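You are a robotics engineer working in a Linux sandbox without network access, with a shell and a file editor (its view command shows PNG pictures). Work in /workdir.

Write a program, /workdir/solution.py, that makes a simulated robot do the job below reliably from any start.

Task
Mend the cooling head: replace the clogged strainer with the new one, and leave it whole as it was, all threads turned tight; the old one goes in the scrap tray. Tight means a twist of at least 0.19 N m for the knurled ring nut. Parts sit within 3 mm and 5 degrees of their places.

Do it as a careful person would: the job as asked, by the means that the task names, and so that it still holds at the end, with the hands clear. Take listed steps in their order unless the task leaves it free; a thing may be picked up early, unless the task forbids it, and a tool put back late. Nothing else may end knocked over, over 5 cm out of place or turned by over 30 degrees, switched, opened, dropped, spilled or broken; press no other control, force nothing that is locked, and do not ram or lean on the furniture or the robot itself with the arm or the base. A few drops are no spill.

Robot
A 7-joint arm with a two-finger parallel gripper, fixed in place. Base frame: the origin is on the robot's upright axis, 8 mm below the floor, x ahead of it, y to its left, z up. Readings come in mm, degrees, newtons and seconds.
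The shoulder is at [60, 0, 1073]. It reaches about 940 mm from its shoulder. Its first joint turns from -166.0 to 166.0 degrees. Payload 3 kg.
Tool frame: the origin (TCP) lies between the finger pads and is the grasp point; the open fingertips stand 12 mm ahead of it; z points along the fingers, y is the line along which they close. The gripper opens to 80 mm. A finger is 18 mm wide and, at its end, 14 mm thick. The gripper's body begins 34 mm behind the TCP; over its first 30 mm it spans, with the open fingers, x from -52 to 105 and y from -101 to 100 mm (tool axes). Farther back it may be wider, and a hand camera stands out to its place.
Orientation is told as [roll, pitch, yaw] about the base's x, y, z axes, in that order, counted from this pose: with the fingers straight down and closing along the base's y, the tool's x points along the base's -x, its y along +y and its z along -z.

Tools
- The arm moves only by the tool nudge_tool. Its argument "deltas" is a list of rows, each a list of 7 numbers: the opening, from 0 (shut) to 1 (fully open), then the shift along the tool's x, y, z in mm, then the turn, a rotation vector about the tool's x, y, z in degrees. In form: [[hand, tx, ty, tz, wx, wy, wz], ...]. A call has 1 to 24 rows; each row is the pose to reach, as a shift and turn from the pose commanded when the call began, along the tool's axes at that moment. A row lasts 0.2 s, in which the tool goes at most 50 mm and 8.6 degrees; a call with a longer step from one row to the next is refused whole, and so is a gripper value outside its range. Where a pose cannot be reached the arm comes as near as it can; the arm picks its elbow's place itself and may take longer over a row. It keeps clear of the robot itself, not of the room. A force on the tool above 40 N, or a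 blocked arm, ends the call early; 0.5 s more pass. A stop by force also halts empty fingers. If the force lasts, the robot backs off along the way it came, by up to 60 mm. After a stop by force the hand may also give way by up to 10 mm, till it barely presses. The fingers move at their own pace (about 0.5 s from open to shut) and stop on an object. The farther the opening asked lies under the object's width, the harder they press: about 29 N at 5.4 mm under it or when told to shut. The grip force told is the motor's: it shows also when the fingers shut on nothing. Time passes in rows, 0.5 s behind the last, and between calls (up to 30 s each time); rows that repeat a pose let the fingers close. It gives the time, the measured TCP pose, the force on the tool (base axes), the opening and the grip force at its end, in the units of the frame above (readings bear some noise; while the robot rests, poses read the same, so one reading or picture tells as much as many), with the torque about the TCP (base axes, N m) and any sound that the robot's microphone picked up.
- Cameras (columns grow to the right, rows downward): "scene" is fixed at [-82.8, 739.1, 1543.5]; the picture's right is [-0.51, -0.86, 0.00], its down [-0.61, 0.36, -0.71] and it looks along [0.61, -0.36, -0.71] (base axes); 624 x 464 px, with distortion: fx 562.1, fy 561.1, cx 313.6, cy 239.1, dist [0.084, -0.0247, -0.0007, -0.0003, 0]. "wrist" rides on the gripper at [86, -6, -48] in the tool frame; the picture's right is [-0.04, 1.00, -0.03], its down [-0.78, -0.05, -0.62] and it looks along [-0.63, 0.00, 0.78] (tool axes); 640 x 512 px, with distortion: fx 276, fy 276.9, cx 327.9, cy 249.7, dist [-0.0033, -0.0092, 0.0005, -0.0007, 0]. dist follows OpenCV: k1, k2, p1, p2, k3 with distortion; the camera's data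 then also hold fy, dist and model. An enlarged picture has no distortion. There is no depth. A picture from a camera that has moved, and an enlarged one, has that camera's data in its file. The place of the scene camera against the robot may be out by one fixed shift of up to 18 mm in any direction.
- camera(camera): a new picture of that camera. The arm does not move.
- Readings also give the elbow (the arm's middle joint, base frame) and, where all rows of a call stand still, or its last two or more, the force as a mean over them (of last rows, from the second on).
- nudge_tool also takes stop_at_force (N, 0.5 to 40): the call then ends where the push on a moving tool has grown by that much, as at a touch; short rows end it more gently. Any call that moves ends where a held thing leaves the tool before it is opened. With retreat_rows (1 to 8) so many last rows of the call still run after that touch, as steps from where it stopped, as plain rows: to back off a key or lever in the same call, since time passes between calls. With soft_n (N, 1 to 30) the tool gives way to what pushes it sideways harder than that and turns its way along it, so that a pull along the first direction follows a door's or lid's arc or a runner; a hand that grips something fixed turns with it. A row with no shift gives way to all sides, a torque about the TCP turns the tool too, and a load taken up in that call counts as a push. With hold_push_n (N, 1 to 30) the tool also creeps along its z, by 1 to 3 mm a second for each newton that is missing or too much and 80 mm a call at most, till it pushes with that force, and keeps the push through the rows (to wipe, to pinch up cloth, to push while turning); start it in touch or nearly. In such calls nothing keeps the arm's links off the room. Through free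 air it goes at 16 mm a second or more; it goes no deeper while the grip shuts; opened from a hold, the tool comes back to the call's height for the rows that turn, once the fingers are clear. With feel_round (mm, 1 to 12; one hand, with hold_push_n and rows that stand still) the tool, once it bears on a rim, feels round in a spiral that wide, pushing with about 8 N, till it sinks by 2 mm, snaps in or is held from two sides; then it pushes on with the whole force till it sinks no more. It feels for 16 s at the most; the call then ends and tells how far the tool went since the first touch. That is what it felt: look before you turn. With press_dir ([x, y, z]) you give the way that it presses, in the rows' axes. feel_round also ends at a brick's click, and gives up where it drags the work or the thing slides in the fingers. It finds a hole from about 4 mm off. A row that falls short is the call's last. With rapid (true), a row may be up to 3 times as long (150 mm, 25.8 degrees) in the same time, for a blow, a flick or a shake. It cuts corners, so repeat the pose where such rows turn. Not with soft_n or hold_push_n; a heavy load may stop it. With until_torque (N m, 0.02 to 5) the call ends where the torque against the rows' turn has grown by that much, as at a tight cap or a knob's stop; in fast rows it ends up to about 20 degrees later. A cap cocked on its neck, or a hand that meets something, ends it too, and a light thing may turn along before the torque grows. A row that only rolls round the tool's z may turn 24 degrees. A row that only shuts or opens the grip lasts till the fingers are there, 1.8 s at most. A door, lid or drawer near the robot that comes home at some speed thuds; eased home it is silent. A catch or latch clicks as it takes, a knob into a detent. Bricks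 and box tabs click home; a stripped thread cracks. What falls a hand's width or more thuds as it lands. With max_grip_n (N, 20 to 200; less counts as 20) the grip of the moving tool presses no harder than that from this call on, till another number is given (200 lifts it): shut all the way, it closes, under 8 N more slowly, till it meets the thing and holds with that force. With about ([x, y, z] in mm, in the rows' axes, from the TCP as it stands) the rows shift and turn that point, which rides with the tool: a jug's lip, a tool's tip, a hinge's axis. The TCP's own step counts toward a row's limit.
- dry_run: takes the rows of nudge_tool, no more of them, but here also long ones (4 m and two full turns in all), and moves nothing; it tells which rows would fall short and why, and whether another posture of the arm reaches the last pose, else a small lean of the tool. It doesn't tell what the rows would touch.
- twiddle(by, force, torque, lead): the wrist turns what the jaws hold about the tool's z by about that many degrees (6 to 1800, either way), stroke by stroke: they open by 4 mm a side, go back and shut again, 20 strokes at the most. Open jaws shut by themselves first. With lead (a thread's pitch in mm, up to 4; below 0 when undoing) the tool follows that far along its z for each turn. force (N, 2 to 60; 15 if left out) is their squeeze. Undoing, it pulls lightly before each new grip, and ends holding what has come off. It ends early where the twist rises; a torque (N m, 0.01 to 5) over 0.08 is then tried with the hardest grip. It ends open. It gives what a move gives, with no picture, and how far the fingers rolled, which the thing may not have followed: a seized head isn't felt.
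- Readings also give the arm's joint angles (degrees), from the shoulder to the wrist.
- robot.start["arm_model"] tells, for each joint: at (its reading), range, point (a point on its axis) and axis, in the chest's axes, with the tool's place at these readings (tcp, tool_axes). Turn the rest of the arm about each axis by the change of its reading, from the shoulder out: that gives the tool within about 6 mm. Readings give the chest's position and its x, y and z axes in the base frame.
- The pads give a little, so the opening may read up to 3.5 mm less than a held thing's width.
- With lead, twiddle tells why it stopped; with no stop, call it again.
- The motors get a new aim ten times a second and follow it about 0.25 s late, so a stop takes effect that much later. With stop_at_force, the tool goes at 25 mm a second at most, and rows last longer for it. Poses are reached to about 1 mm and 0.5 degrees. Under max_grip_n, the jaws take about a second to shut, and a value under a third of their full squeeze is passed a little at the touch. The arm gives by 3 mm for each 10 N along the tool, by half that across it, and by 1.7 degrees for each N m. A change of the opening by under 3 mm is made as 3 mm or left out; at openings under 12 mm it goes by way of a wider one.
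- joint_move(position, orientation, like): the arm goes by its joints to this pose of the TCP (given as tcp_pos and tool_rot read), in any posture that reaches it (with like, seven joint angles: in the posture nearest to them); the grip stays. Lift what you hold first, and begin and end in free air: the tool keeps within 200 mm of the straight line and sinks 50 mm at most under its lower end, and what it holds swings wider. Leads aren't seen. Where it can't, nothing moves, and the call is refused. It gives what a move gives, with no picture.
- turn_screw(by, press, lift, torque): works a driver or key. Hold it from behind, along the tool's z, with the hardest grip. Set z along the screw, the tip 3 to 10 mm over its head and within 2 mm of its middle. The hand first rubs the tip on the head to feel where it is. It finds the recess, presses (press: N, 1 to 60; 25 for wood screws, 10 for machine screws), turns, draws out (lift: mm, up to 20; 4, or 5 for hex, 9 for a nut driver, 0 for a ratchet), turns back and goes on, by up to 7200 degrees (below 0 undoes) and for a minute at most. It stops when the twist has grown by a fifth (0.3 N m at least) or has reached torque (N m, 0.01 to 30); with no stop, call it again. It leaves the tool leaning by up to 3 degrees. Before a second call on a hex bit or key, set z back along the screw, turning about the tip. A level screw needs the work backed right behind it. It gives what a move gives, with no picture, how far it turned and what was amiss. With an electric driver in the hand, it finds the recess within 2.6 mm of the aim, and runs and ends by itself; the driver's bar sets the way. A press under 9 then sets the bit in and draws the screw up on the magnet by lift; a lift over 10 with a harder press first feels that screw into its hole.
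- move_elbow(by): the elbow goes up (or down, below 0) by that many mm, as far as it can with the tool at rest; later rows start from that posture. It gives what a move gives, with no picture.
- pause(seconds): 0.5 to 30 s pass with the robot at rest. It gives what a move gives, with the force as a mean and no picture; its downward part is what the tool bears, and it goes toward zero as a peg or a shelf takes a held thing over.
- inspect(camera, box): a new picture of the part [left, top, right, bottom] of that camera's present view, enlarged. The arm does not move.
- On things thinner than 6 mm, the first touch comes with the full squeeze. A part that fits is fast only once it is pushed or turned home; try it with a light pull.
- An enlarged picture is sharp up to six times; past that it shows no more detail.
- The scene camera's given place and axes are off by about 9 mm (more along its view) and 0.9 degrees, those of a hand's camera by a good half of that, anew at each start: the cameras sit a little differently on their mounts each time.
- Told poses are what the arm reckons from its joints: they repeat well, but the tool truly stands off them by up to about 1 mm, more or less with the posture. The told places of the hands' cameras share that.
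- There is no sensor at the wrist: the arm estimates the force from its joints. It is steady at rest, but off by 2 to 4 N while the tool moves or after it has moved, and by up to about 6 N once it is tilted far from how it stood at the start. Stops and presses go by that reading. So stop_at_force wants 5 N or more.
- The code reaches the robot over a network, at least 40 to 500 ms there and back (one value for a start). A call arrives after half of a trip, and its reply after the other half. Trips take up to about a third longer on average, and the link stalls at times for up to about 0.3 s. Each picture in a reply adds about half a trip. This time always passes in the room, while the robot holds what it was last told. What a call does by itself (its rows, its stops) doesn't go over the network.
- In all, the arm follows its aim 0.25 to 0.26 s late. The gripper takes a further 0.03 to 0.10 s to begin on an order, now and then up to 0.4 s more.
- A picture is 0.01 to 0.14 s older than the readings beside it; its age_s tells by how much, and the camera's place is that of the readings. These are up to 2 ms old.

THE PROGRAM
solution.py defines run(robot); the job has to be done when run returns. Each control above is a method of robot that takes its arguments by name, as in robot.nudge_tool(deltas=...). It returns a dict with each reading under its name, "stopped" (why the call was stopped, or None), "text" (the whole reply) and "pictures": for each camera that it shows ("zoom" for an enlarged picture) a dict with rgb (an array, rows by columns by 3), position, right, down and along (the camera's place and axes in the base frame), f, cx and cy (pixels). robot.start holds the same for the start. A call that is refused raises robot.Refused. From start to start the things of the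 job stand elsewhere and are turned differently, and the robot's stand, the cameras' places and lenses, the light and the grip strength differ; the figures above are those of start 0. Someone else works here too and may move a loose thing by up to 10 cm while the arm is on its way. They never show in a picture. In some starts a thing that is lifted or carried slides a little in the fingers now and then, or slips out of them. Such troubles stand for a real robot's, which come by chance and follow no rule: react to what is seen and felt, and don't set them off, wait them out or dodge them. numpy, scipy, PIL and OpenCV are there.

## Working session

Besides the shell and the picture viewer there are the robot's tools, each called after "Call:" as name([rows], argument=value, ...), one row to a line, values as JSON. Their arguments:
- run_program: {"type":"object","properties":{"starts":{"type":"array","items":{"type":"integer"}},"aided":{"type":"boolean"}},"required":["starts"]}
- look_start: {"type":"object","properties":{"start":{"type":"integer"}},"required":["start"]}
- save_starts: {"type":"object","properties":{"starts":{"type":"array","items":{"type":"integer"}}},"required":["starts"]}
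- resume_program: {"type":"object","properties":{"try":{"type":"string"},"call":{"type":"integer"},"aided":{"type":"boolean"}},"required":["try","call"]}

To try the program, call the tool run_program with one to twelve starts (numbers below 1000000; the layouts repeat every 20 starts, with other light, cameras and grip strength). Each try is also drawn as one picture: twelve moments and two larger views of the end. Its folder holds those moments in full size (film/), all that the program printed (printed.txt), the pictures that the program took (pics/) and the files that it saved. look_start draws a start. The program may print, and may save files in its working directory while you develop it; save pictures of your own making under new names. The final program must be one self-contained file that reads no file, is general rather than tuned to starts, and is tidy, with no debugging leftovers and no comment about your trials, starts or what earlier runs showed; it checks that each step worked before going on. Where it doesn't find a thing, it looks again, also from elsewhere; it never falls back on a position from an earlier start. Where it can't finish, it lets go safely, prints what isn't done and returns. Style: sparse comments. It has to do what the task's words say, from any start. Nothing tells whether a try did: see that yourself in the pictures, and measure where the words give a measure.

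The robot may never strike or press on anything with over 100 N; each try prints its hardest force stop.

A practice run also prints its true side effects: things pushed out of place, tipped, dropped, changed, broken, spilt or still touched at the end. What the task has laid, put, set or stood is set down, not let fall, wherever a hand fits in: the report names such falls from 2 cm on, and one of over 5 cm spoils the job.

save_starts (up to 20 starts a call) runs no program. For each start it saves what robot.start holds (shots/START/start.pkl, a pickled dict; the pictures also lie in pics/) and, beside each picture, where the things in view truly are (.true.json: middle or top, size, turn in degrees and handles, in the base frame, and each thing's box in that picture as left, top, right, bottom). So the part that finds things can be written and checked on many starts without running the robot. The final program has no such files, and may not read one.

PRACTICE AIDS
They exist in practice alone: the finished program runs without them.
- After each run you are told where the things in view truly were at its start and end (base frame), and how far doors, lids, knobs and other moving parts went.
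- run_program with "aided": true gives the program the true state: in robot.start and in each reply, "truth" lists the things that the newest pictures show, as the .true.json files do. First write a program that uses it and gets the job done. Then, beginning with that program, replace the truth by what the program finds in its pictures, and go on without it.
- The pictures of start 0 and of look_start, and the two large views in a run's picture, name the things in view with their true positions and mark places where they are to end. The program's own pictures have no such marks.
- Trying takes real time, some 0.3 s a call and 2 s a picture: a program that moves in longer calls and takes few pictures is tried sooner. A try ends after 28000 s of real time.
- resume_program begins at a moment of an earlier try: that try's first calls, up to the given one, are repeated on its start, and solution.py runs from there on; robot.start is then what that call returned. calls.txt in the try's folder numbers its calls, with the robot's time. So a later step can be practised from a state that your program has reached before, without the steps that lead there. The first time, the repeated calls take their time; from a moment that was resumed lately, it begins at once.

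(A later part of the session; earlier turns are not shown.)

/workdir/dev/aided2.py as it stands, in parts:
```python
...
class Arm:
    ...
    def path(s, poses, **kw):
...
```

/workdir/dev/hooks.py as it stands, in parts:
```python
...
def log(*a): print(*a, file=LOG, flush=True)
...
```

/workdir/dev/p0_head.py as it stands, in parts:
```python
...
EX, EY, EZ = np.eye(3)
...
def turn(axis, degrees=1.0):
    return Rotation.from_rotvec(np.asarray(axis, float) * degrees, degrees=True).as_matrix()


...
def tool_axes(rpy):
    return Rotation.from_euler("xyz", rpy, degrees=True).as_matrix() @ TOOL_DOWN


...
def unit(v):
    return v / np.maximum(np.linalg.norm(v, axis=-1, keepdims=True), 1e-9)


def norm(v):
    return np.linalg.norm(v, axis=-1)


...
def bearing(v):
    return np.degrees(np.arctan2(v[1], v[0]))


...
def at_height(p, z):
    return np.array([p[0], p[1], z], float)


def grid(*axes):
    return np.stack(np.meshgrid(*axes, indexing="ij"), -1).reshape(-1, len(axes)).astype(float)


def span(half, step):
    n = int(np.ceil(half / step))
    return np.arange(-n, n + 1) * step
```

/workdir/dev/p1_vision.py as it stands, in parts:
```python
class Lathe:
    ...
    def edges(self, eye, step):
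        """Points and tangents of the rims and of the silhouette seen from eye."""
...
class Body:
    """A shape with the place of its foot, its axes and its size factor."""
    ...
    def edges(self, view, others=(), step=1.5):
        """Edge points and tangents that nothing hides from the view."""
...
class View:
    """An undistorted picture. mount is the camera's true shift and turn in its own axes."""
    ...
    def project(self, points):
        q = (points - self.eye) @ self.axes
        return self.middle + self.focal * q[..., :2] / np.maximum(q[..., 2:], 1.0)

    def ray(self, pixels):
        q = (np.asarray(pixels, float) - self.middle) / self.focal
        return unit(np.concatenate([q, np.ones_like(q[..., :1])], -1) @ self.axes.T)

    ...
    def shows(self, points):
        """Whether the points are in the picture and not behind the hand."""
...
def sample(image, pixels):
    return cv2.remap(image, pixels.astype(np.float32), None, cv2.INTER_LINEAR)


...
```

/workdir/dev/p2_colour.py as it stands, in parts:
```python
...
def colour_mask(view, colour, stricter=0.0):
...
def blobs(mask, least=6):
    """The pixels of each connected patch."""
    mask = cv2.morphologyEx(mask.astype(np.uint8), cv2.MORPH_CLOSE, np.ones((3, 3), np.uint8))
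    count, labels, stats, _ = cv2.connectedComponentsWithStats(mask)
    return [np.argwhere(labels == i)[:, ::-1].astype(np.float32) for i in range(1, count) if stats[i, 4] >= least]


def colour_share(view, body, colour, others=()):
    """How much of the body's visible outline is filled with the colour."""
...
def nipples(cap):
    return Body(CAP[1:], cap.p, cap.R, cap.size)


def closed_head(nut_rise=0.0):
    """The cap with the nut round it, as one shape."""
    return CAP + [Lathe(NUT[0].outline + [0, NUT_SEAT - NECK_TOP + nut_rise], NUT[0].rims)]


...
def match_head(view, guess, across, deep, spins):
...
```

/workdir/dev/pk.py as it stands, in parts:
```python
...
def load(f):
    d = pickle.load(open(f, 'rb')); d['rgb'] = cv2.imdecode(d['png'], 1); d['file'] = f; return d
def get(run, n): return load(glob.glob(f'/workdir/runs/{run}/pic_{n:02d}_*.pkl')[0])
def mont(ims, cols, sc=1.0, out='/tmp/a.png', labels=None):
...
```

```bash
cd /workdir; head -n 30 runs/011_start17/log.txt | cut -c1-220; cat dev/pk.py dev/devlib.py; cat dev/aided2.py dev/base.py
```

```text
  #1 pic 1 find_head/spot_head/look [('new s', [556.0, 290.0, 738.0], -24.0, 0), ('water', [567.0, 396.0, 822.0], -42.0, 0), ('knurl', [567.0, 396.0, 801.0], -42.0, 0)]
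  #2 pic 2 find_head/spot_head/zoom [('new s', [556.0, 290.0, 738.0], -24.0, 0), ('water', [567.0, 396.0, 822.0], -42.0, 0), ('knurl', [567.0, 396.0, 801.0], -42.0, 0)]
  #3 pic 3 find_head/spot_head/zoom [('new s', [556.0, 290.0, 738.0], -24.0, 0), ('water', [567.0, 396.0, 822.0], -42.0, 0), ('knurl', [567.0, 396.0, 801.0], -42.0, 0)]
  #4 pic 4 find_head/spot_head/zoom [('new s', [556.0, 290.0, 738.0], -24.0, 0), ('water', [567.0, 396.0, 822.0], -42.0, 0), ('knurl', [567.0, 396.0, 801.0], -42.0, 0)]
  #5 pic 5 find_head/spot_head/zoom [('new s', [556.0, 290.0, 738.0], -24.0, 0), ('water', [567.0, 396.0, 822.0], -42.0, 0), ('knurl', [567.0, 396.0, 801.0], -42.0, 0)]
  #6 pic 6 find_head/spot_head/zoom [('new s', [556.0, 290.0, 738.0], -24.0, 0), ('water', [567.0, 396.0, 822.0], -42.0, 0), ('knurl', [567.0, 396.0, 801.0], -42.0, 0)]
  #7 find_head/move t 12.8 p [540.3, -0.4, 1062.6] rot [0.0, 0.2, 0.1] F [-4.5, 0.2, -2.2] Tz 0.13 gap 80.0 0.0 q7 8.6 
  #8 pic 7 find_head/spot_head/look [('new s', [556.0, 290.0, 738.0], -24.0, 0), ('water', [567.0, 396.0, 822.0], -42.0, 0), ('knurl', [567.0, 396.0, 801.0], -42.0, 0)]
  #9 pic 8 find_head/spot_head/zoom [('new s', [556.0, 290.0, 738.0], -24.0, 0), ('water', [567.0, 396.0, 822.0], -42.0, 0), ('knurl', [567.0, 396.0, 801.0], -42.0, 0)]
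  #10 pic 9 find_head/spot_head/zoom [('new s', [556.0, 290.0, 738.0], -24.0, 0), ('water', [567.0, 396.0, 822.0], -42.0, 0), ('knurl', [567.0, 396.0, 801.0], -42.0, 0)]
  #11 pic 10 find_head/spot_head/zoom [('new s', [556.0, 290.0, 738.0], -24.0, 0), ('water', [567.0, 396.0, 822.0], -42.0, 0), ('knurl', [567.0, 396.0, 801.0], -42.0, 0)]
  #12 pic 11 find_head/spot_head/zoom [('new s', [556.0, 290.0, 738.0], -24.0, 0), ('water', [567.0, 396.0, 822.0], -42.0, 0), ('knurl', [567.0, 396.0, 801.0], -42.0, 0)]
  #13 pic 12 find_head/spot_head/zoom [('new s', [556.0, 290.0, 738.0], -24.0, 0), ('water', [567.0, 396.0, 822.0], -42.0, 0), ('knurl', [567.0, 396.0, 801.0], -42.0, 0)]
  #14 pic 13 find_head/spot_head/look [('new s', [556.0, 290.0, 738.0], -24.0, 0), ('water', [567.0, 396.0, 822.0], -42.0, 0), ('knurl', [567.0, 396.0, 801.0], -42.0, 0)]
  #15 pic 14 find_head/spot_head/zoom [('new s', [556.0, 290.0, 738.0], -24.0, 0), ('water', [567.0, 396.0, 822.0], -42.0, 0), ('knurl', [567.0, 396.0, 801.0], -42.0, 0)]
  #16 pic 15 find_head/spot_head/zoom [('new s', [556.0, 290.0, 738.0], -24.0, 0), ('water', [567.0, 396.0, 822.0], -42.0, 0), ('knurl', [567.0, 396.0, 801.0], -42.0, 0)]
  #17 pic 16 find_head/spot_head/zoom [('new s', [556.0, 290.0, 738.0], -24.0, 0), ('water', [567.0, 396.0, 822.0], -42.0, 0), ('knurl', [567.0, 396.0, 801.0], -42.0, 0)]
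  #18 pic 17 find_head/spot_head/zoom [('new s', [556.0, 290.0, 738.0], -24.0, 0), ('water', [567.0, 396.0, 822.0], -42.0, 0), ('knurl', [567.0, 396.0, 801.0], -42.0, 0)]
  #19 pic 18 find_head/spot_head/zoom [('new s', [556.0, 290.0, 738.0], -24.0, 0), ('water', [567.0, 396.0, 822.0], -42.0, 0), ('knurl', [567.0, 396.0, 801.0], -42.0, 0)]
  #20 find_head/move t 32.9 p [399.1, 339.7, 1062.4] rot [0.0, 0.1, 44.8] F [-3.4, -1.2, -1.8] Tz 0.11 gap 80.0 0.1 q7 4.1 
  #21 pic 19 find_head/spot_head/look [('new s', [556.0, 290.0, 738.0], -24.0, 0), ('water', [567.0, 396.0, 822.0], -42.0, 0), ('knurl', [567.0, 396.0, 801.0], -42.0, 0)]
  #22 pic 20 find_head/spot_head/zoom [('new s', [556.0, 290.0, 738.0], -24.0, 0), ('water', [567.0, 396.0, 822.0], -42.0, 0), ('knurl', [567.0, 396.0, 801.0], -42.0, 0)]
found [559.01 383.92 825.36] 139.23393006174726
  #23 measure_head/move t 37.8 p [559.6, 383.8, 954.9] rot [0.1, 0.0, 37.3] F [-3.3, 0.5, -2.1] Tz 0.13 gap 80.0 0.1 q7 -7.8 
  #24 pic 21 measure_head/zoom [('new s', [556.0, 290.0, 738.0], -24.0, 0), ('water', [567.0, 396.0, 822.0], -42.0, 0), ('knurl', [567.0, 396.0, 801.0], -42.0, 0)]
  #25 measure_head/move t 41.4 p [534.9, 420.8, 899.8] rot [0.0, -0.1, 37.3] F [-1.6, -0.6, -1.6] Tz 0.12 gap 80.0 0.0 q7 -4.9 
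  #26 pic 22 measure_head/zoom [('new s', [556.0, 290.0, 738.0], -24.0, 0), ('water', [567.0, 396.0, 822.0], -42.0, 0), ('knurl', [567.0, 396.0, 801.0], -42.0, 0)]
  #27 measure_head/move t 45.4 p [563.2, 386.2, 899.2] rot [0.2, 0.2, 117.9] F [-2.0, 0.9, -0.6] Tz 0.2 gap 80.0 0.0 q7 -83.8 
  #28 pic 23 measure_head/zoom [('new s', [556.0, 290.0, 738.0], -24.0, 0), ('water', [567.0, 396.0, 822.0], -42.0, 0), ('knurl', [567.0, 396.0, 801.0], -42.0, 0)]
  #29 measure_head/move t 49.3 p [562.3, 386.4, 899.6] rot [0.0, 0.1, -162.5] F [-2.3, -0.9, -1.8] Tz 0.11 gap 80.0 0.0 q7 -157.8 
import pickle, glob, cv2, numpy as np, sys
def load(f):
    d = pickle.load(open(f, 'rb')); d['rgb'] = cv2.imdecode(d['png'], 1); d['file'] = f; return d
def get(run, n): return load(glob.glob(f'/workdir/runs/{run}/pic_{n:02d}_*.pkl')[0])
def mont(ims, cols, sc=1.0, out='/tmp/a.png', labels=None):
    w, h = int(640 * sc), int(512 * sc); rows = (len(ims) + cols - 1) // cols
    M = np.zeros((h * rows, w * cols, 3), np.uint8)
    for i, im in enumerate(ims):
        k = min(w / im.shape[1], h / im.shape[0])
        a = cv2.resize(im, None, fx=k, fy=k, interpolation=cv2.INTER_AREA)[:h, :w]
        if a.ndim == 2: a = np.dstack([a] * 3)
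        a = np.ascontiguousarray(a)
        if labels: cv2.putText(a, str(labels[i]), (3, 12), 0, 0.4, (255, 255, 0))
        M[i // cols * h:i // cols * h + a.shape[0], i % cols * w:i % cols * w + a.shape[1]] = a
    cv2.imwrite(out, M[..., ::-1])
def true(d, name):
    for t in d['truth'] or []:
        if t['name'] == name: return t
if __name__ == '__main__':
    ds = [get(sys.argv[1], int(n)) for n in sys.argv[4:]]
    mont([d['rgb'] for d in ds], int(sys.argv[2]), float(sys.argv[3]), labels=[d['file'].split('/')[-1] for d in ds])
import sys; sys.path.insert(0, '/workdir/dev')
from pk import *
exec(open('/workdir/dev/p0_head.py').read()); exec(open('/workdir/dev/p1_vision.py').read()); exec(open('/workdir/dev/shapes0.py').read())
def view(d, mount=np.zeros(6)):
    s = d['state']
    return View(d, mount, (np.array(s['tcp_pos']), tool_axes(s['tool_rot']), s['finger_gap']))
def draw(v, bodies, others=()):
    im = v.rgb.copy()
    for b in bodies:
        pts, _ = b.edges(v, [o for o in bodies if o is not b] + list(others), step=1.0)
        for u in v.project(pts): cv2.circle(im, tuple(int(round(c * 16)) for c in u), 16, (0, 255, 0), -1, cv2.LINE_AA, 4)
    return im
import numpy as np, cv2, pickle
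from scipy.spatial.transform import Rotation as Rot
R0 = np.diag([-1.0, 1.0, -1.0])
def rot_of(rpy): return Rot.from_euler('xyz', rpy, degrees=True).as_matrix() @ R0
def down(yaw): return rot_of([0, 0, yaw])
def wrap(a): return (a + 180) % 360 - 180
LOG = open('log.txt', 'w')
def log(*a): print(*a, file=LOG, flush=True)
class Abort(Exception): pass
class Arm:
    def __init__(s, robot):
        s.r = robot; s.last = robot.start
        s.sync(); s.g = min(1, robot.start['finger_gap']/80)
        s.n = 0
    def sync(s):
        s.p = np.array(s.last['tcp_pos'], float); s.R = rot_of(s.last['tool_rot'])
    def show(s, tag=''):
        l = s.last
        extra = [x for x in l['text'].split('\n') if x.split(':')[0] not in ('time','tcp_pos','tool_rot','contact_force','wrist_torque','finger_gap','grasp_force','joint angles','elbow','chest position','chest axes',"joints allow a turn about the tool's z of")]
        log(tag, 't', l['time'], 'p', l['tcp_pos'], 'err', (l['tcp_pos'] - s.p).round(1), 'rot', l['tool_rot'], 'F', l['contact_force'], 'T', l['wrist_torque'], 'gap', l['finger_gap'], l['grasp_force'], 'q7', l['joint angles'][6], extra)
    def yaw(s):
        q = s.last['joint angles']; az = np.degrees(np.arctan2(s.p[1], s.p[0] - 60))
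        y = np.degrees(np.arctan2(-s.R[1, 0], -s.R[0, 0])); g = az - q[6]
        return g + wrap(y - g)
    def path(s, poses, **kw):
        for k in range(0, len(poses), 24):
            part = poses[k:k + 24]
            rows = [[s.g, *(s.R.T @ (p - s.p)), *Rot.from_matrix(s.R.T @ R).as_rotvec(degrees=True)] for p, R in part]
            s.last = s.r.nudge_tool(deltas=[[float(v) for v in r] for r in rows], **kw)
            s.p, s.R = part[-1]
            off = np.linalg.norm(s.p - s.last['tcp_pos']); ang = np.degrees(Rot.from_matrix(s.R.T @ rot_of(s.last['tool_rot'])).magnitude())
            if s.last['stopped'] or off > 7 or ang > 3:
                s.show('STOP'); s.sync()
                if not kw.get('stop_at_force') or 'as was asked' not in (s.last['stopped'] or ''): raise Abort
                break
        return s.last
    def move(s, p=None, yaw=None, g=None, step=40, turn=8, hold=0, **kw):
        p = s.p if p is None else np.array(p, float)
        y0 = s.yaw(); yaw = y0 if yaw is None else yaw
        if abs(yaw - y0) > 170:
            s.move((p + s.p) / 2, (y0 + yaw) / 2, g, step, turn); y0 = s.yaw()
        if g is not None: s.g = g
        tilt = Rot.from_matrix(down(y0).T @ s.R).as_rotvec()
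        n = int(max(1, np.ceil(np.linalg.norm(p - s.p) / step), np.ceil(np.hypot(yaw - y0, np.degrees(np.linalg.norm(tilt))) / turn)))
        poses = [(s.p + (p - s.p) * i / n, down(y0 + (yaw - y0) * i / n) @ Rot.from_rotvec(tilt * (1 - i / n)).as_matrix()) for i in range(1, n + 1)]
        return s.path(poses + poses[-1:] * hold, **kw)
    def roll(s, by, turn=20, hold=0, **kw):
        n = int(np.ceil(abs(by) / turn))
        rows = [[s.g, 0, 0, 0, 0, 0, float(by * min(i, n) / n)] for i in range(1, n + 1 + hold)]
        s.last = s.r.nudge_tool(deltas=rows, **kw)
        s.R = s.R @ Rot.from_euler('z', by, degrees=True).as_matrix()
        if s.last['stopped']: s.sync()
        return s.last
    def pic(s, cam='wrist', box=None, tag=''):
        r = s.r.camera(camera=cam) if box is None else s.r.inspect(camera=cam, box=[int(v) for v in box])
        p = r['pictures']['zoom' if box is not None else cam]
        s.n += 1
        d = dict(p); d['png'] = cv2.imencode('.png', d.pop('rgb'))[1]; d['truth'] = r.get('truth'); d['state'] = {k: v for k, v in s.last.items() if k not in ('pictures', 'text', 'truth')}
        pickle.dump(d, open(f'pic_{s.n:02d}_{tag}.pkl', 'wb'))
        s.truth = r.get('truth', [])
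        log('   pic', s.n, tag, [(t['name'][:5], t['centre'], t['yaw'], t['tilt']) for t in s.truth if 'ring nut' in t['name'] or 'water cap' in t['name'] or 'strainer' in t['name']])
        return p
    def cam(s):
        c = dict(s.r.start['pictures']['wrist']); Rs = rot_of(s.r.start['tool_rot']); M = rot_of(s.last['tool_rot']) @ Rs.T
        c['position'] = s.last['tcp_pos'] + M @ (c['position'] - s.r.start['tcp_pos'])
        for k in ('right', 'down', 'along'): c[k] = M @ c[k]
        return c
    def zoom(s, P, rad, tag=''):
        c = s.cam(); uv = project(c, np.array(P) + rad * np.vstack([np.eye(3), -np.eye(3)]))
        m = (uv.min(0) + uv.max(0)) / 2; h = max(43, *((uv.max(0) - uv.min(0)) / 2 / [1.25, 1])); h = np.array([1.25, 1]) * min(h, 255)
        m = np.clip(m, h, [640, 512] - h)
        return s.pic('wrist', [*(m - h), *(m + h)], tag)
    def true(s, name):
        for t in s.truth:
            if t['name'] == name: return t
def project(c, P):
    P = np.atleast_2d(P) - c['position']
    x = P @ c['right'] / (P @ c['along']); y = P @ c['down'] / (P @ c['along'])
    k1, k2, p1, p2, k3 = c.get('dist', [0] * 5) if c.get('dist') is not None else [0]*5
    r2 = x * x + y * y; k = 1 + k1 * r2 + k2 * r2 ** 2 + k3 * r2 ** 3
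    xd = x * k + 2 * p1 * x * y + p2 * (r2 + 2 * x * x); yd = y * k + p1 * (r2 + 2 * y * y) + 2 * p2 * x * y
    return np.stack([c['cx'] + c['f'] * xd, c['cy'] + c.get('fy', c['f']) * yd], -1)
def truth(r, name):
    for t in r.get('truth', []):
        if t['name'] == name: return t
def run(robot):
    a = Arm(robot)
    try: job(robot, a)
    except Abort:
        print('aborted'); a.pic(tag='abort'); a.pic('scene', tag='abort')
def job(robot, a):
    T = truth(robot.start, 'knurled ring nut'); nut = np.array(T['centre']); top = T['foot_top_z'][1]
    S = truth(robot.start, 'new strainer'); table = S['foot_top_z'][0]; st = np.array(S['centre'])
    tray = np.array(truth(robot.start, 'scrap tray')['top']); neck = truth(robot.start, 'water cap')['foot_top_z'][0]
    az = np.degrees(np.arctan2(nut[1], nut[0] - 60)); yaw = T['yaw'] + 90
    ex = np.array([np.cos(np.radians(T['yaw'])), np.sin(np.radians(T['yaw'])), 0]); ey = np.cross([0, 0, 1], ex)
    def at(z, p=nut): return np.array([p[0], p[1], z])
    sc = robot.start['pictures']['scene']; u, v = project(sc, nut)[0]
    a.pic('scene', [u - 52, v - 39, u + 52, v + 39], 'scenez')
    a.move(at(table + 310, nut + 90 * ex - 110 * ey), yaw); a.pic(tag='over')
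    log(a.truth)
    a.zoom(nut, 60, 'overz')
    for dy, h in ((0, 110), (150, 62), (75, 62), (0, 62), (-75, 62)):
        a.move(at(top + h), az + dy); a.zoom(at(top + 8), 34, 'cal')
        if h > 100: a.pic(tag='head')
    a.pic(tag='open')
    z = top + 3
    for i in range(9):
        a.move(g=0.8); a.move(at(z), az - 75, step=15, hold=1)
        a.move(g=0, hold=2)
        if i == 0: a.zoom(at(top), 34, 'nutgrip')
        a.roll(-120); a.roll(-120); a.show('undone')
        z += 0.67
        if i >= 3:
            a.move(at(z + 4), step=2, hold=2); a.show('pull')
            if a.last['tcp_pos'][2] > z + 3: break
            a.move(at(z))
        a.move(g=0.8, hold=1); a.roll(120, turn=24); a.roll(120, turn=24)
    def held(name, tag):
        a.zoom(a.p + [0, 0, -6], 30, tag); a.show(tag)
        if a.last['finger_gap'] < 10: raise Abort
        return np.array(a.true(name)['centre']) - a.last['tcp_pos']
    a.move(at(top + 66), step=10); a.move(yaw=yaw); held('knurled ring nut', 'nuthand')
    a.pic(tag='look'); st = np.array((a.true('new strainer') or S)['centre'])
    spots = []
    for x, y in [(150, 30), (80, -105), (150, -45), (0, -105), (150, -110), (-80, -105), (-160, -105)]:
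        p = nut + x * ex + y * ey
        if np.linalg.norm((p - st)[:2]) > 70 and np.linalg.norm((p - tray)[:2]) > 115 and all(np.linalg.norm(p - q) > 100 for q in spots): spots.append(p)
    def around(P, z, tag):
        a.move(at(z, a.p))
        for dy in (160, 80, -80, 0):
            a.move(at(z, P), az + dy); a.zoom(P, 36, tag)
        a.move(yaw=yaw)
    def put(p, zt, name, tag, g):
        a.move(at(a.p[2], p)); a.move(at(zt + 12, p)); held(name, tag + 'hand')
        a.move(at(zt - 6, p), step=1.5, stop_at_force=5); a.move(g=g, hold=1)
        a.move(at(zt + 60, p)); a.zoom(at(table + 15, p), 36, tag + 'table')
        around(at(table + 18, p), table + 100, tag + 'around')
        a.move(at(top + 66, p))
    put(spots[0], table + 18, 'knurled ring nut', 'nut', 0.8)
    a.move(at(top + 66)); a.zoom(at(neck + 15), 36, 'capon')
    a.move(at(neck + 19), g=0.6, step=15); a.move(g=0, hold=2); held('water cap', 'capgrip')
    a.move(at(neck + 60), step=10); held('water cap', 'caphand')
    put(spots[1], table + 19, 'water cap', 'cap', 0.6)
    a.move(at(neck + 60)); around(at(neck + 3), neck + 40, 'oldon')
    a.move(at(neck + 16), g=0.5, step=15); a.move(g=0, hold=2); held('clogged strainer', 'oldgrip')
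    a.move(at(neck + 19), step=1, hold=1); a.show('pull')
    a.move(at(neck + 60), step=10); held('clogged strainer', 'oldhand')
    a.move(at(neck + 60, tray)); a.pic(tag='tray'); tray = np.array(a.true('scrap tray')['top'])
    put(tray, tray[2] + 28, 'clogged strainer', 'old', 0.45)
    a.move(at(neck + 60)); a.move(at(neck + 35)); a.zoom(at(neck - 3), 28, 'neck'); a.move(yaw=yaw + 90); a.zoom(at(neck - 3), 28, 'neck')
    a.move(at(table + 260, nut + 90 * ex - 110 * ey), yaw, g=1); a.pic(tag='over'); a.pic('scene', tag='scene')
    def seat(z, d):
        for k in range(4):
            a.move(at(z - 6, a.p), step=1.5, stop_at_force=12); a.show('seat')
            if a.last['tcp_pos'][2] < z + 2.5: break
            a.last = robot.nudge_tool(deltas=[[0] * 7] * 2, hold_push_n=10, feel_round=3); a.sync(); a.show('feel')
    def take(name, zt, g, tag):
        a.pic('scene', tag='scene'); t = a.true(name)
        p = np.array(t['centre']) if t else st
        for k in range(3):
            d = p - nut; x, y = d @ ex, d @ ey
            yw = yaw + (90 if abs(y) < 85 and x < 135 else 0)
            a.move(at(max(a.p[2], neck + 70), p), yw, g=g); a.move(at(zt + 60, p)); a.zoom(at(table + 15, p), 36, tag + 'table')
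            if not a.true(name): a.pic()
            if not a.true(name): a.pic('scene')
            q = np.array(a.true(name)['centre'])
            if np.linalg.norm(q - p) < 2: break
            p = q; log('MOVED'); a.move(at(neck + 70, a.p))
        a.move(at(zt, p), step=15, stop_at_force=10); a.move(g=0, hold=2); held(name, tag + 'grip')
        return p
    p = take('new strainer', table + 28, 0.5, 'new')
    a.move(at(neck + 45, p)); a.move(at(neck + 45), yaw); a.move(at(neck + 35)); d = held('new strainer', 'newhand')
    if np.hypot(*d[:2]) < 1.5: d *= 0
    a.move(at(neck + 32, nut - d), hold=1); seat(neck + 16, d); held('new strainer', 'newin')
    a.move(g=0.5, hold=1); a.move(at(neck + 60)); around(at(neck + 3), neck + 40, 'newon')
    p = take('water cap', table + 19, 0.6, 'cap')
    a.move(at(neck + 55, p)); a.move(at(neck + 55), yaw); a.move(at(neck + 45)); d = held('water cap', 'caphand')
    if np.hypot(*d[:2]) < 1.5: d *= 0
    a.move(at(neck + 41, nut - d), hold=1); seat(neck + 19, d); held('water cap', 'capin')
    a.move(g=0.6, hold=1); a.move(at(top + 66)); a.zoom(at(neck + 15), 36, 'capon')
    p = take('knurled ring nut', table + 18, 0.85, 'nut')
    a.move(at(top + 66, p)); a.move(at(top + 66), az + 165); d = held('knurled ring nut', 'nuthand')
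    if np.hypot(*d[:2]) < 1.5: d *= 0
    a.move(at(top + 45, nut - d), hold=1); seat(top + 6, d); held('knurled ring nut', 'nutin')
    z = a.p[2] - 2
    for i in range(8):
        if i: a.move(g=0.8, hold=1); a.roll(-120, turn=24); a.roll(-120, turn=24)
        a.move(at(max(z, top + 3)), az + 165, hold=1); a.move(g=0, hold=2); a.show('grip')
        a.roll(120, turn=10, until_torque=0.4); a.show('do')
        if a.last['stopped']: break
        a.roll(120, turn=10, until_torque=0.4); a.show('do')
        if a.last['stopped']: break
        a.zoom(at(top), 34, 'nutgrip')
        z -= 0.67
    for i in range(3):
        a.last = robot.pause(seconds=0.5); a.show('pause')
    a.move(g=0.85, hold=1); a.move(at(top + 62)); a.zoom(at(top + 8), 34, 'end')
import numpy as np, cv2, pickle
from scipy.spatial.transform import Rotation as Rot
R0 = np.diag([-1.0, 1.0, -1.0])
def rot_of(rpy): return Rot.from_euler('xyz', rpy, degrees=True).as_matrix() @ R0
def down(yaw): return rot_of([0, 0, yaw])
def wrap(a): return (a + 180) % 360 - 180
LOG = open('log.txt', 'w')
def log(*a): print(*a, file=LOG, flush=True)
class Abort(Exception): pass
class Arm:
    def __init__(s, robot):
        s.r = robot; s.last = robot.start
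        s.sync(); s.g = min(1, robot.start['finger_gap']/80)
        s.n = 0
    def sync(s):
        s.p = np.array(s.last['tcp_pos'], float); s.R = rot_of(s.last['tool_rot'])
    def show(s, tag=''):
        l = s.last
        extra = [x for x in l['text'].split('\n') if x.split(':')[0] not in ('time','tcp_pos','tool_rot','contact_force','wrist_torque','finger_gap','grasp_force','joint angles','elbow','chest position','chest axes',"joints allow a turn about the tool's z of")]
        log(tag, 't', l['time'], 'p', l['tcp_pos'], 'err', (l['tcp_pos'] - s.p).round(1), 'rot', l['tool_rot'], 'F', l['contact_force'], 'T', l['wrist_torque'], 'gap', l['finger_gap'], l['grasp_force'], 'q7', l['joint angles'][6], extra)
    def yaw(s):
        q = s.last['joint angles']; az = np.degrees(np.arctan2(s.p[1], s.p[0] - 60))
        y = np.degrees(np.arctan2(-s.R[1, 0], -s.R[0, 0])); g = az - q[6]
        return g + wrap(y - g)
    def path(s, poses, **kw):
        for k in range(0, len(poses), 24):
            part = poses[k:k + 24]
            rows = [[s.g, *(s.R.T @ (p - s.p)), *Rot.from_matrix(s.R.T @ R).as_rotvec(degrees=True)] for p, R in part]
            s.last = s.r.nudge_tool(deltas=[[float(v) for v in r] for r in rows], **kw)
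            s.p, s.R = part[-1]
            off = np.linalg.norm(s.p - s.last['tcp_pos']); ang = np.degrees(Rot.from_matrix(s.R.T @ rot_of(s.last['tool_rot'])).magnitude())
            if s.last['stopped'] or off > 7 or ang > 3:
                s.show('STOP'); s.sync()
                if not kw.get('stop_at_force') or 'as was asked' not in (s.last['stopped'] or ''): raise Abort
                break
        return s.last
    def move(s, p=None, yaw=None, g=None, step=40, turn=8, hold=0, **kw):
        p = s.p if p is None else np.array(p, float)
        y0 = s.yaw(); yaw = y0 if yaw is None else yaw
        if abs(yaw - y0) > 170:
            s.move((p + s.p) / 2, (y0 + yaw) / 2, g, step, turn); y0 = s.yaw()
        if g is not None: s.g = g
        tilt = Rot.from_matrix(down(y0).T @ s.R).as_rotvec()
        n = int(max(1, np.ceil(np.linalg.norm(p - s.p) / step), np.ceil(np.hypot(yaw - y0, np.degrees(np.linalg.norm(tilt))) / turn)))
        poses = [(s.p + (p - s.p) * i / n, down(y0 + (yaw - y0) * i / n) @ Rot.from_rotvec(tilt * (1 - i / n)).as_matrix()) for i in range(1, n + 1)]
        return s.path(poses + poses[-1:] * hold, **kw)
    def roll(s, by, turn=20, hold=0, **kw):
        n = int(np.ceil(abs(by) / turn))
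        rows = [[s.g, 0, 0, 0, 0, 0, float(by * min(i, n) / n)] for i in range(1, n + 1 + hold)]
        s.last = s.r.nudge_tool(deltas=rows, **kw)
        s.R = s.R @ Rot.from_euler('z', by, degrees=True).as_matrix()
        if s.last['stopped']: s.sync()
        return s.last
    def pic(s, cam='wrist', box=None, tag=''):
        r = s.r.camera(camera=cam) if box is None else s.r.inspect(camera=cam, box=[int(v) for v in box])
        p = r['pictures']['zoom' if box is not None else cam]
        s.n += 1
        d = dict(p); d['png'] = cv2.imencode('.png', d.pop('rgb'))[1]; d['truth'] = r.get('truth'); d['state'] = {k: v for k, v in s.last.items() if k not in ('pictures', 'text', 'truth')}
        pickle.dump(d, open(f'pic_{s.n:02d}_{tag}.pkl', 'wb'))
        s.truth = r.get('truth', [])
        log('   pic', s.n, tag, [(t['name'][:5], t['centre'], t['yaw'], t['tilt']) for t in s.truth if 'ring nut' in t['name'] or 'water cap' in t['name'] or 'strainer' in t['name']])
        return p
    def cam(s):
        c = dict(s.r.start['pictures']['wrist']); Rs = rot_of(s.r.start['tool_rot']); M = rot_of(s.last['tool_rot']) @ Rs.T
        c['position'] = s.last['tcp_pos'] + M @ (c['position'] - s.r.start['tcp_pos'])
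        for k in ('right', 'down', 'along'): c[k] = M @ c[k]
        return c
    def zoom(s, P, rad, tag=''):
        c = s.cam(); uv = project(c, np.array(P) + rad * np.vstack([np.eye(3), -np.eye(3)]))
        m = (uv.min(0) + uv.max(0)) / 2; h = max(43, *((uv.max(0) - uv.min(0)) / 2 / [1.25, 1])); h = np.array([1.25, 1]) * min(h, 255)
        m = np.clip(m, h, [640, 512] - h)
        return s.pic('wrist', [*(m - h), *(m + h)], tag)
    def true(s, name):
        for t in s.truth:
            if t['name'] == name: return t
def project(c, P):
    P = np.atleast_2d(P) - c['position']
    x = P @ c['right'] / (P @ c['along']); y = P @ c['down'] / (P @ c['along'])
    k1, k2, p1, p2, k3 = c.get('dist', [0] * 5) if c.get('dist') is not None else [0]*5
    r2 = x * x + y * y; k = 1 + k1 * r2 + k2 * r2 ** 2 + k3 * r2 ** 3
    xd = x * k + 2 * p1 * x * y + p2 * (r2 + 2 * x * x); yd = y * k + p1 * (r2 + 2 * y * y) + 2 * p2 * x * y
    return np.stack([c['cx'] + c['f'] * xd, c['cy'] + c.get('fy', c['f']) * yd], -1)
def truth(r, name):
    for t in r.get('truth', []):
        if t['name'] == name: return t
```

```bash
cd /workdir; python3 dev/pk.py 011_start17 4 0.5 1 2 3 4 5 6 7 8 9 10 11 12
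```

```text
(no output)
```

View /tmp/a.png

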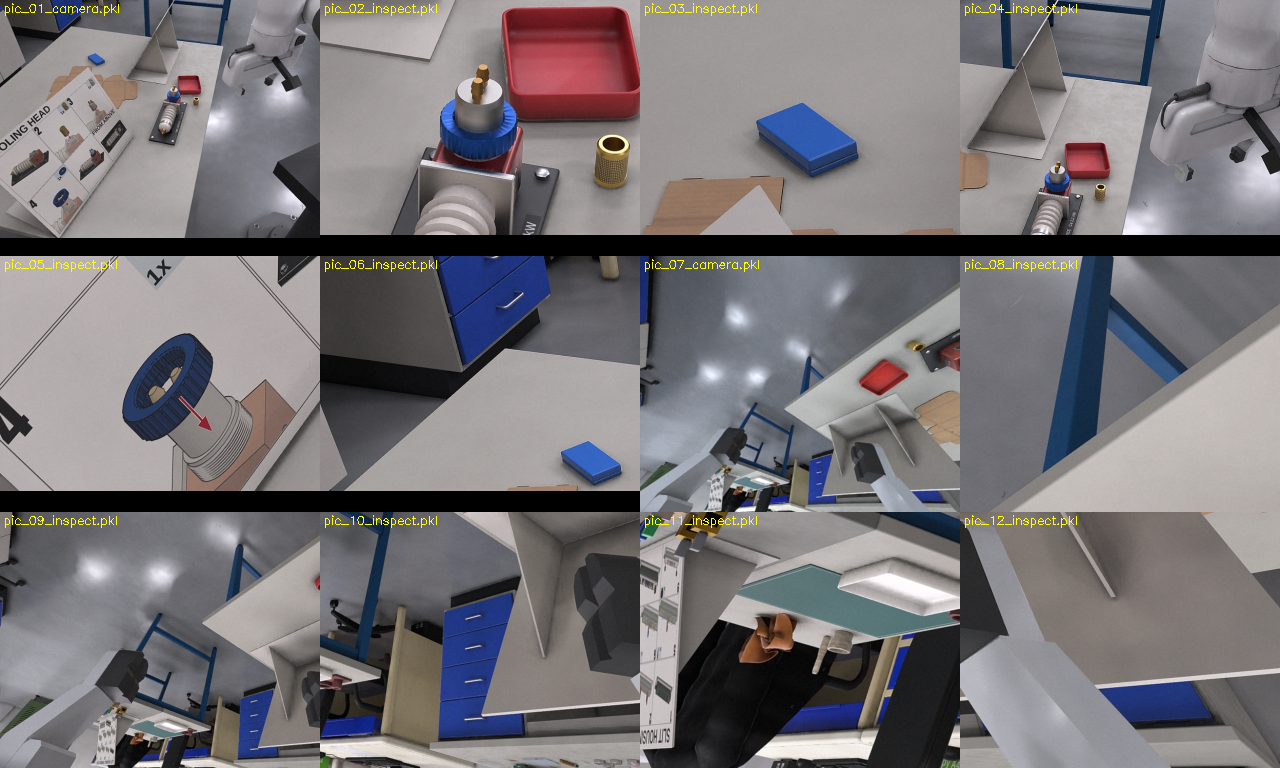

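```bash
cd /workdir; cat > dev/devlib.py <<'E'
import sys; sys.path.insert(0, '/workdir/dev')
from pk import *
for _f in ('p0_head', 'p1_vision', 'p2_colour', 'p3_arm'): exec(open(f'/workdir/dev/{_f}.py').read())
np.set_printoptions(precision=2, suppress=True, linewidth=200, legacy='1.25')
def view(d, mount=None):
    s = d['state']
    if d.get('camera') == 'scene' or 'scene' in d['file']: return View(d)
    if mount is None: mount = d.get('mount', np.zeros(6))
    return View(d, np.array(mount), (np.array(s['tcp_pos']), tool_axes(s['tool_rot']), s['finger_gap']))
def draw(v, bodies, others=()):
    im = v.rgb.copy()
    for b in bodies:
        pts, _ = b.edges(v, [o for o in bodies if o is not b] + list(others), step=1.0)
        for u in v.project(pts): cv2.circle(im, tuple(int(round(c * 16)) for c in u), 16, (0, 255, 0), -1, cv2.LINE_AA, 4)
    return im
E
cat > /tmp/t.py <<'E'
exec(open('/workdir/dev/devlib.py').read())
v = view(get('011_start17', 1)); close = view(get('011_start17', 2))
for pixels in blobs(colour_mask(v, "blue"), 25):
    middle, sides, _ = cv2.minAreaRect(pixels)
    sight = v.ray(middle); rays = v.ray(pixels)
    width = np.ptp(rays @ unit(np.cross(sight, EZ))) + 0.5 / v.focal[0]
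    point = v.eye + sight * 49 / width
    if norm(v.project(point) - v.project(np.array([567,396,801.]))) < 25:
        print(point)
        guess = Body(closed_head(), point - 3 * EZ, size=1.03)
        score, head = match_head(close, guess, 12, 0.18 * norm(point - v.eye), range(0, 180, 20))
        print(score, head.p, head.yaw, colour_share(close, nipples(head), "brass"))
        mont([draw(close, [head]), colour_mask(close, 'brass').astype(np.uint8)*255], 2)
E
python3 /tmp/t.py; ls runs/011_start15/*.pkl | tail -n 10; cp /tmp/a.png /tmp/b.png; python3 dev/pk.py 011_start15 3 0.66 11 12 13 14 15 16 17 18 19
```

```text
[579.94 407.33 802.21]
0.8567251461988304 [547.3  425.92 835.22] 137.9851143355001 0.24193548387096775
runs/011_start15/pic_10_inspect.pkl
runs/011_start15/pic_11_stereo.pkl
runs/011_start15/pic_12_stereo.pkl
runs/011_start15/pic_13_stereo.pkl
runs/011_start15/pic_14_stereo.pkl
runs/011_start15/pic_15_stereo.pkl
runs/011_start15/pic_16_over.pkl
runs/011_start15/pic_17_over.pkl
runs/011_start15/pic_18_over.pkl
runs/011_start15/pic_19_hand.pkl
```

View /tmp/b.png

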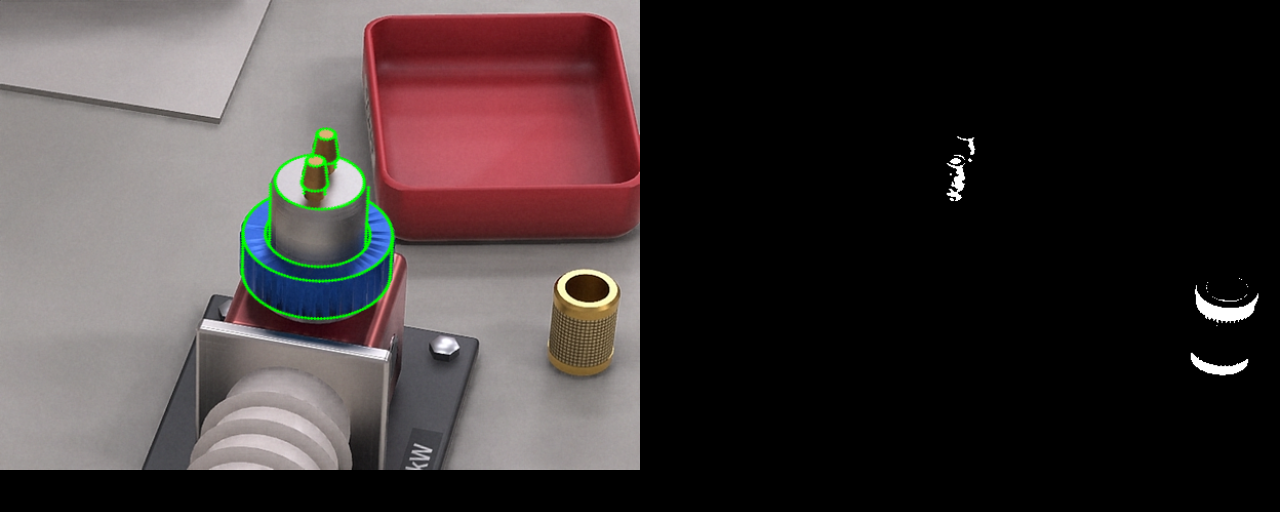

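View /tmp/a.png

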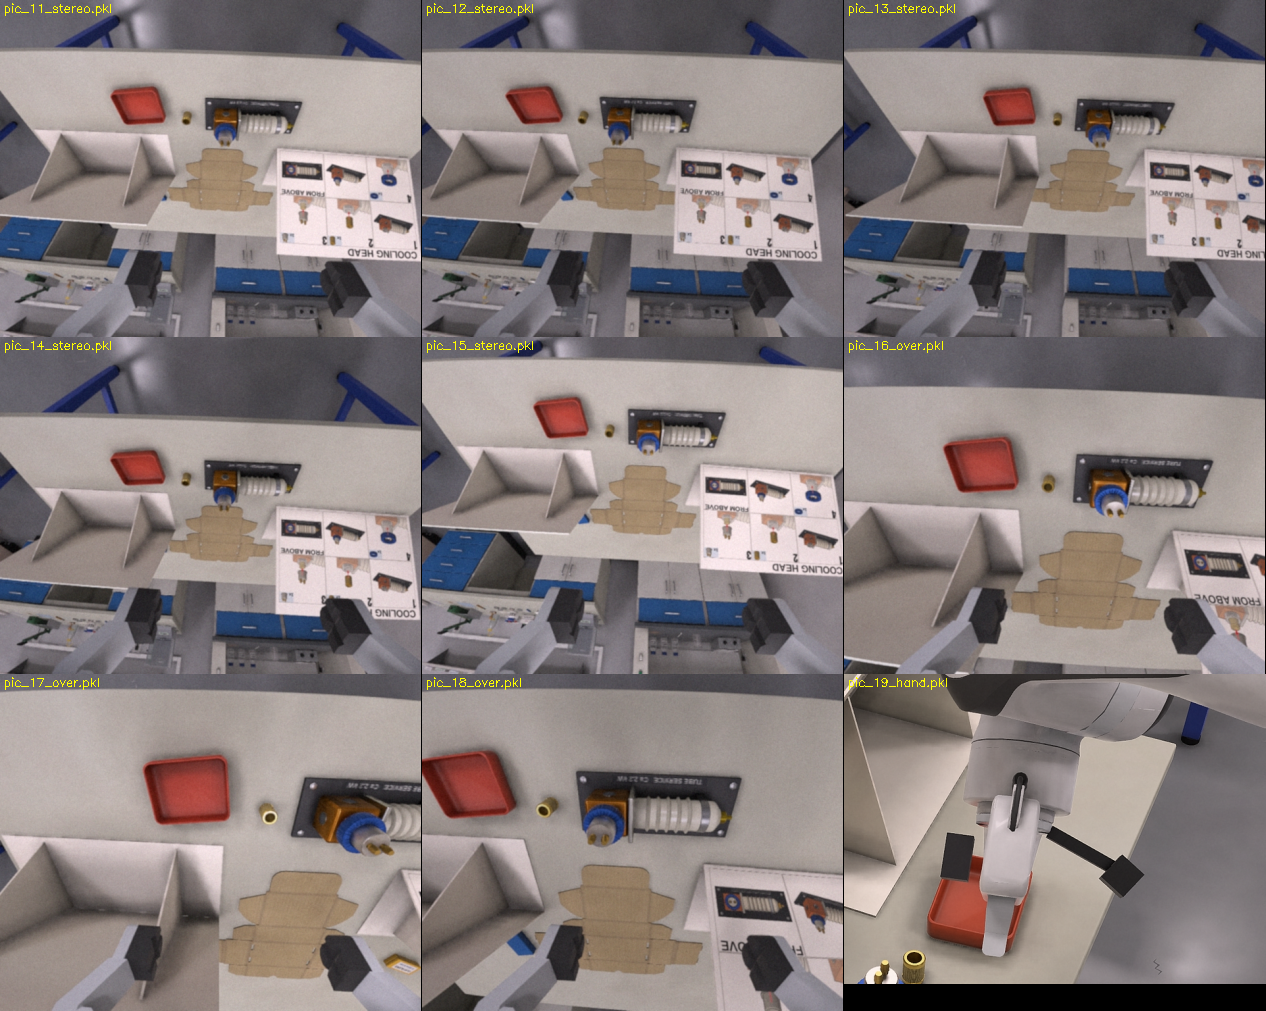

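```bash
cd /workdir; cat > /tmp/t.py <<'E'
exec(open('/workdir/dev/devlib.py').read())
import time
def raised_points(views, bench):
    """Points on the edges of whatever stands on the bench, by matching the views level by level."""
    first = views[0]
    pixels = grid(*map(np.arange, first.extent)).reshape(*first.extent, 2).swapaxes(0, 1)
    tones = [np.log(v.rgb.astype(np.float32).mean(2) + 25) for v in views]
    detail = [cv2.GaussianBlur(t, (0, 0), 1.0) - cv2.GaussianBlur(t, (0, 0), 3.0) for t in tones]
    levels = bench + np.arange(-24, 320, 4.0)
    rays = first.ray(pixels)
    rays = rays / np.minimum(rays[..., 2:], -1e-3)
    costs = []
    for z in levels:
        points = first.eye + rays * (z - first.eye[2])
        misfit = sum((sample(d, v.project(points)) - detail[0]) ** 2 for v, d in zip(views[1:], detail[1:]))
        costs.append(cv2.blur(misfit / (len(views) - 1), (7, 7)))
    costs = np.array(costs)
    energy = cv2.blur(detail[0] ** 2, (7, 7))
    z = levels[costs.argmin(0)]
    points = first.eye + rays * (z[..., None] - first.eye[2])
    sure = (costs.min(0) < 0.25 * energy) & (costs[levels < bench + 12].min(0) > 3 * costs.min(0)) & (abs(detail[0]) > 0.012) & (z > bench + 20)
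    points = points[sure & first.shows(points)]
    return points
ims = []
for run, neck, s in (('011_start15', [681.3, 308.94, 804.75], 1.057), ('011_start22', [513.95, 509.53, 797.32], 1.0187), ('011_start17', [566.49, 394.9, 798.5], 1.073)):
    views = [view(load(f)) for f in sorted(glob.glob(f'/workdir/runs/{run}/pic_*_stereo.pkl'))]
    neck = np.array(neck); bench = neck[2] - 72 * s
    t = time.time(); P = raised_points(views, bench); print(len(P), time.time() - t)
    im = views[0].rgb.copy(); col = cv2.applyColorMap(np.clip((P[:, 2] - bench) / 300 * 255, 0, 255).astype(np.uint8)[:, None], cv2.COLORMAP_JET)[:, 0, ::-1]
    u = views[0].project(P).round().astype(int); im[u[:, 1], u[:, 0]] = col
    F = turn(EZ, bearing(neck - [60, 0, 0])); q = (P - neck) @ F
    top = np.full((512, 640, 3), 255, np.uint8); k = (abs(q[:, 1]) < 470) & (abs(q[:, 0]) < 380)
    top[(256 + q[k, 0] / 1.5).astype(int), (320 + q[k, 1] / 1.5).astype(int)] = col[k]
    ims += [im, top]
mont(ims[::2] + ims[1::2], 3, 0.8)
E
python3 /tmp/t.py
```

```text
33060 4.708426475524902
24206 4.579057693481445
23938 4.395153760910034
```

View /tmp/a.png

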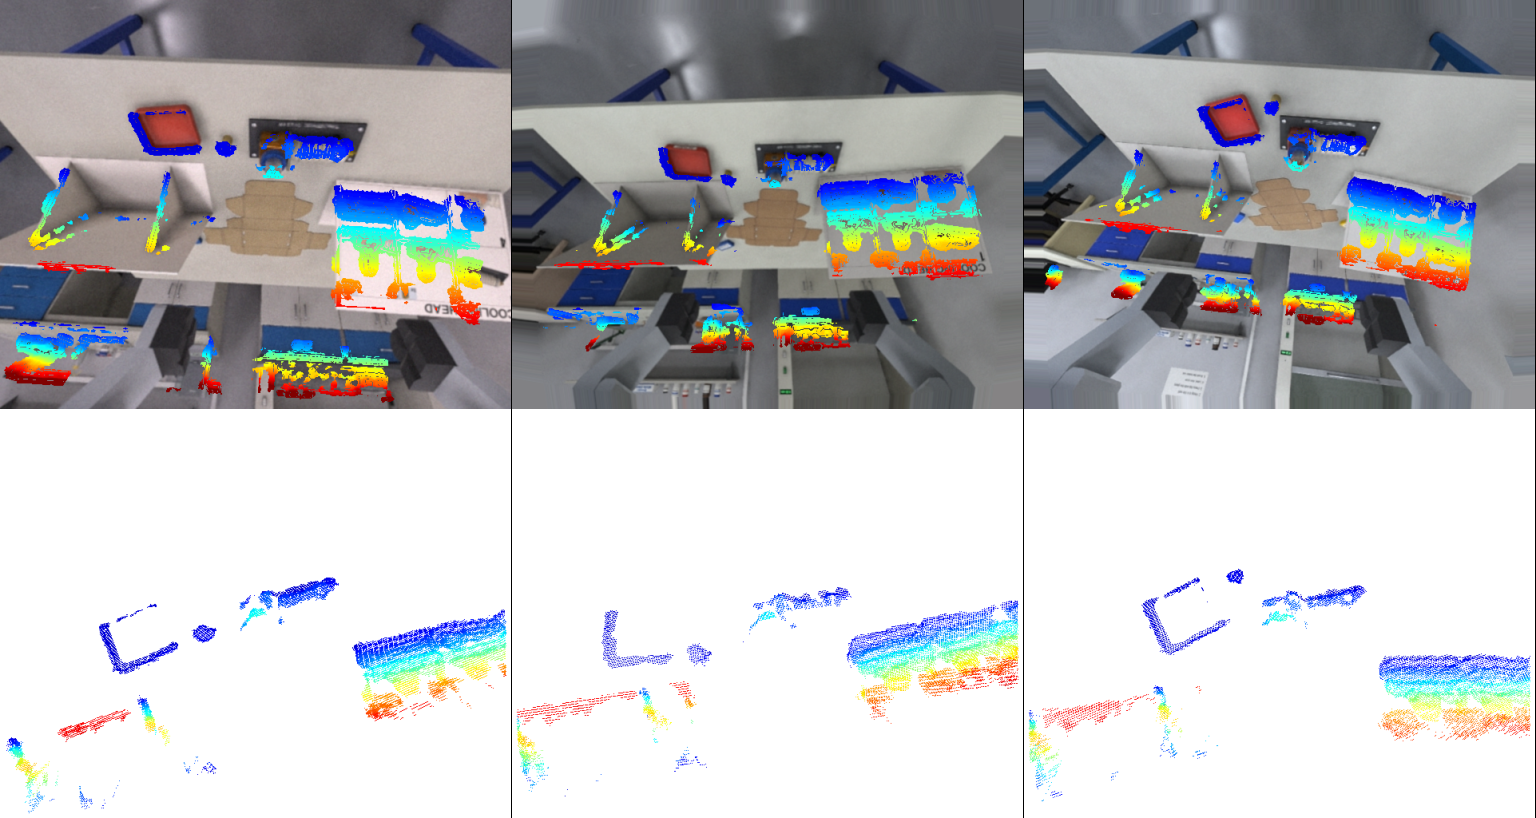

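```bash
cd /workdir; cat > /tmp/t.py <<'E'
exec(open('/workdir/dev/devlib.py').read())
ims = []
for run, neck, s in (('011_start15', [681.3, 308.94, 804.75], 1.057), ('011_start22', [513.95, 509.53, 797.32], 1.0187), ('011_start17', [566.49, 394.9, 798.5], 1.073)):
    views = [view(load(f)) for f in sorted(glob.glob(f'/workdir/runs/{run}/pic_*_stereo.pkl'))]
    neck = np.array(neck); bench = neck[2] - 72 * s
    F = turn(EZ, bearing(neck - [60, 0, 0]))
    a = span(320, 2); cells = (at_height(neck, bench) + grid(a, a, [0]) @ F.T).reshape(len(a), len(a), 3)
    plan = np.median([sample(v.rgb, v.project(cells)) for v in views], axis=0).astype(np.float32)
    tone = cv2.GaussianBlur(np.log(plan + 25), (0, 0), 1.0)
    edge = np.hypot(*np.gradient(tone, axis=(0, 1))).max(2)
    print(np.quantile(edge, [.1, .25, .5]))
    plain = (edge < 0.008).astype(np.uint8)
    n, lab = cv2.connectedComponents(cv2.erode(plain, np.ones((5, 5))))
    near = norm(cells - cells.mean((0, 1))) < 130
    k = np.bincount(lab[near & (lab > 0)]).argmax()
    room = cv2.distanceTransform((lab == k).astype(np.uint8), cv2.DIST_L2, 5) * 2
    ims += [plan.astype(np.uint8), np.clip(edge * 10000, 0, 255).astype(np.uint8), np.clip(room * 4 + plain * 30, 0, 255).astype(np.uint8)]
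mont(ims, 3, 0.64)
E
python3 /tmp/t.py; cp /tmp/a.png /tmp/b.png; cat > /tmp/t2.py <<'E'
exec(open('/workdir/dev/devlib.py').read())
ims = [pickle.load(open(f'/workdir/shots/{i}/start.pkl','rb'))['pictures']['scene']['rgb'] for i in range(20, 40)]
mont(ims, 5, 0.45, labels=list(range(20, 40)))
E
python3 /tmp/t2.py
```

```text
[0.   0.   0.01]
[0.   0.   0.01]
[0.   0.   0.01]
```

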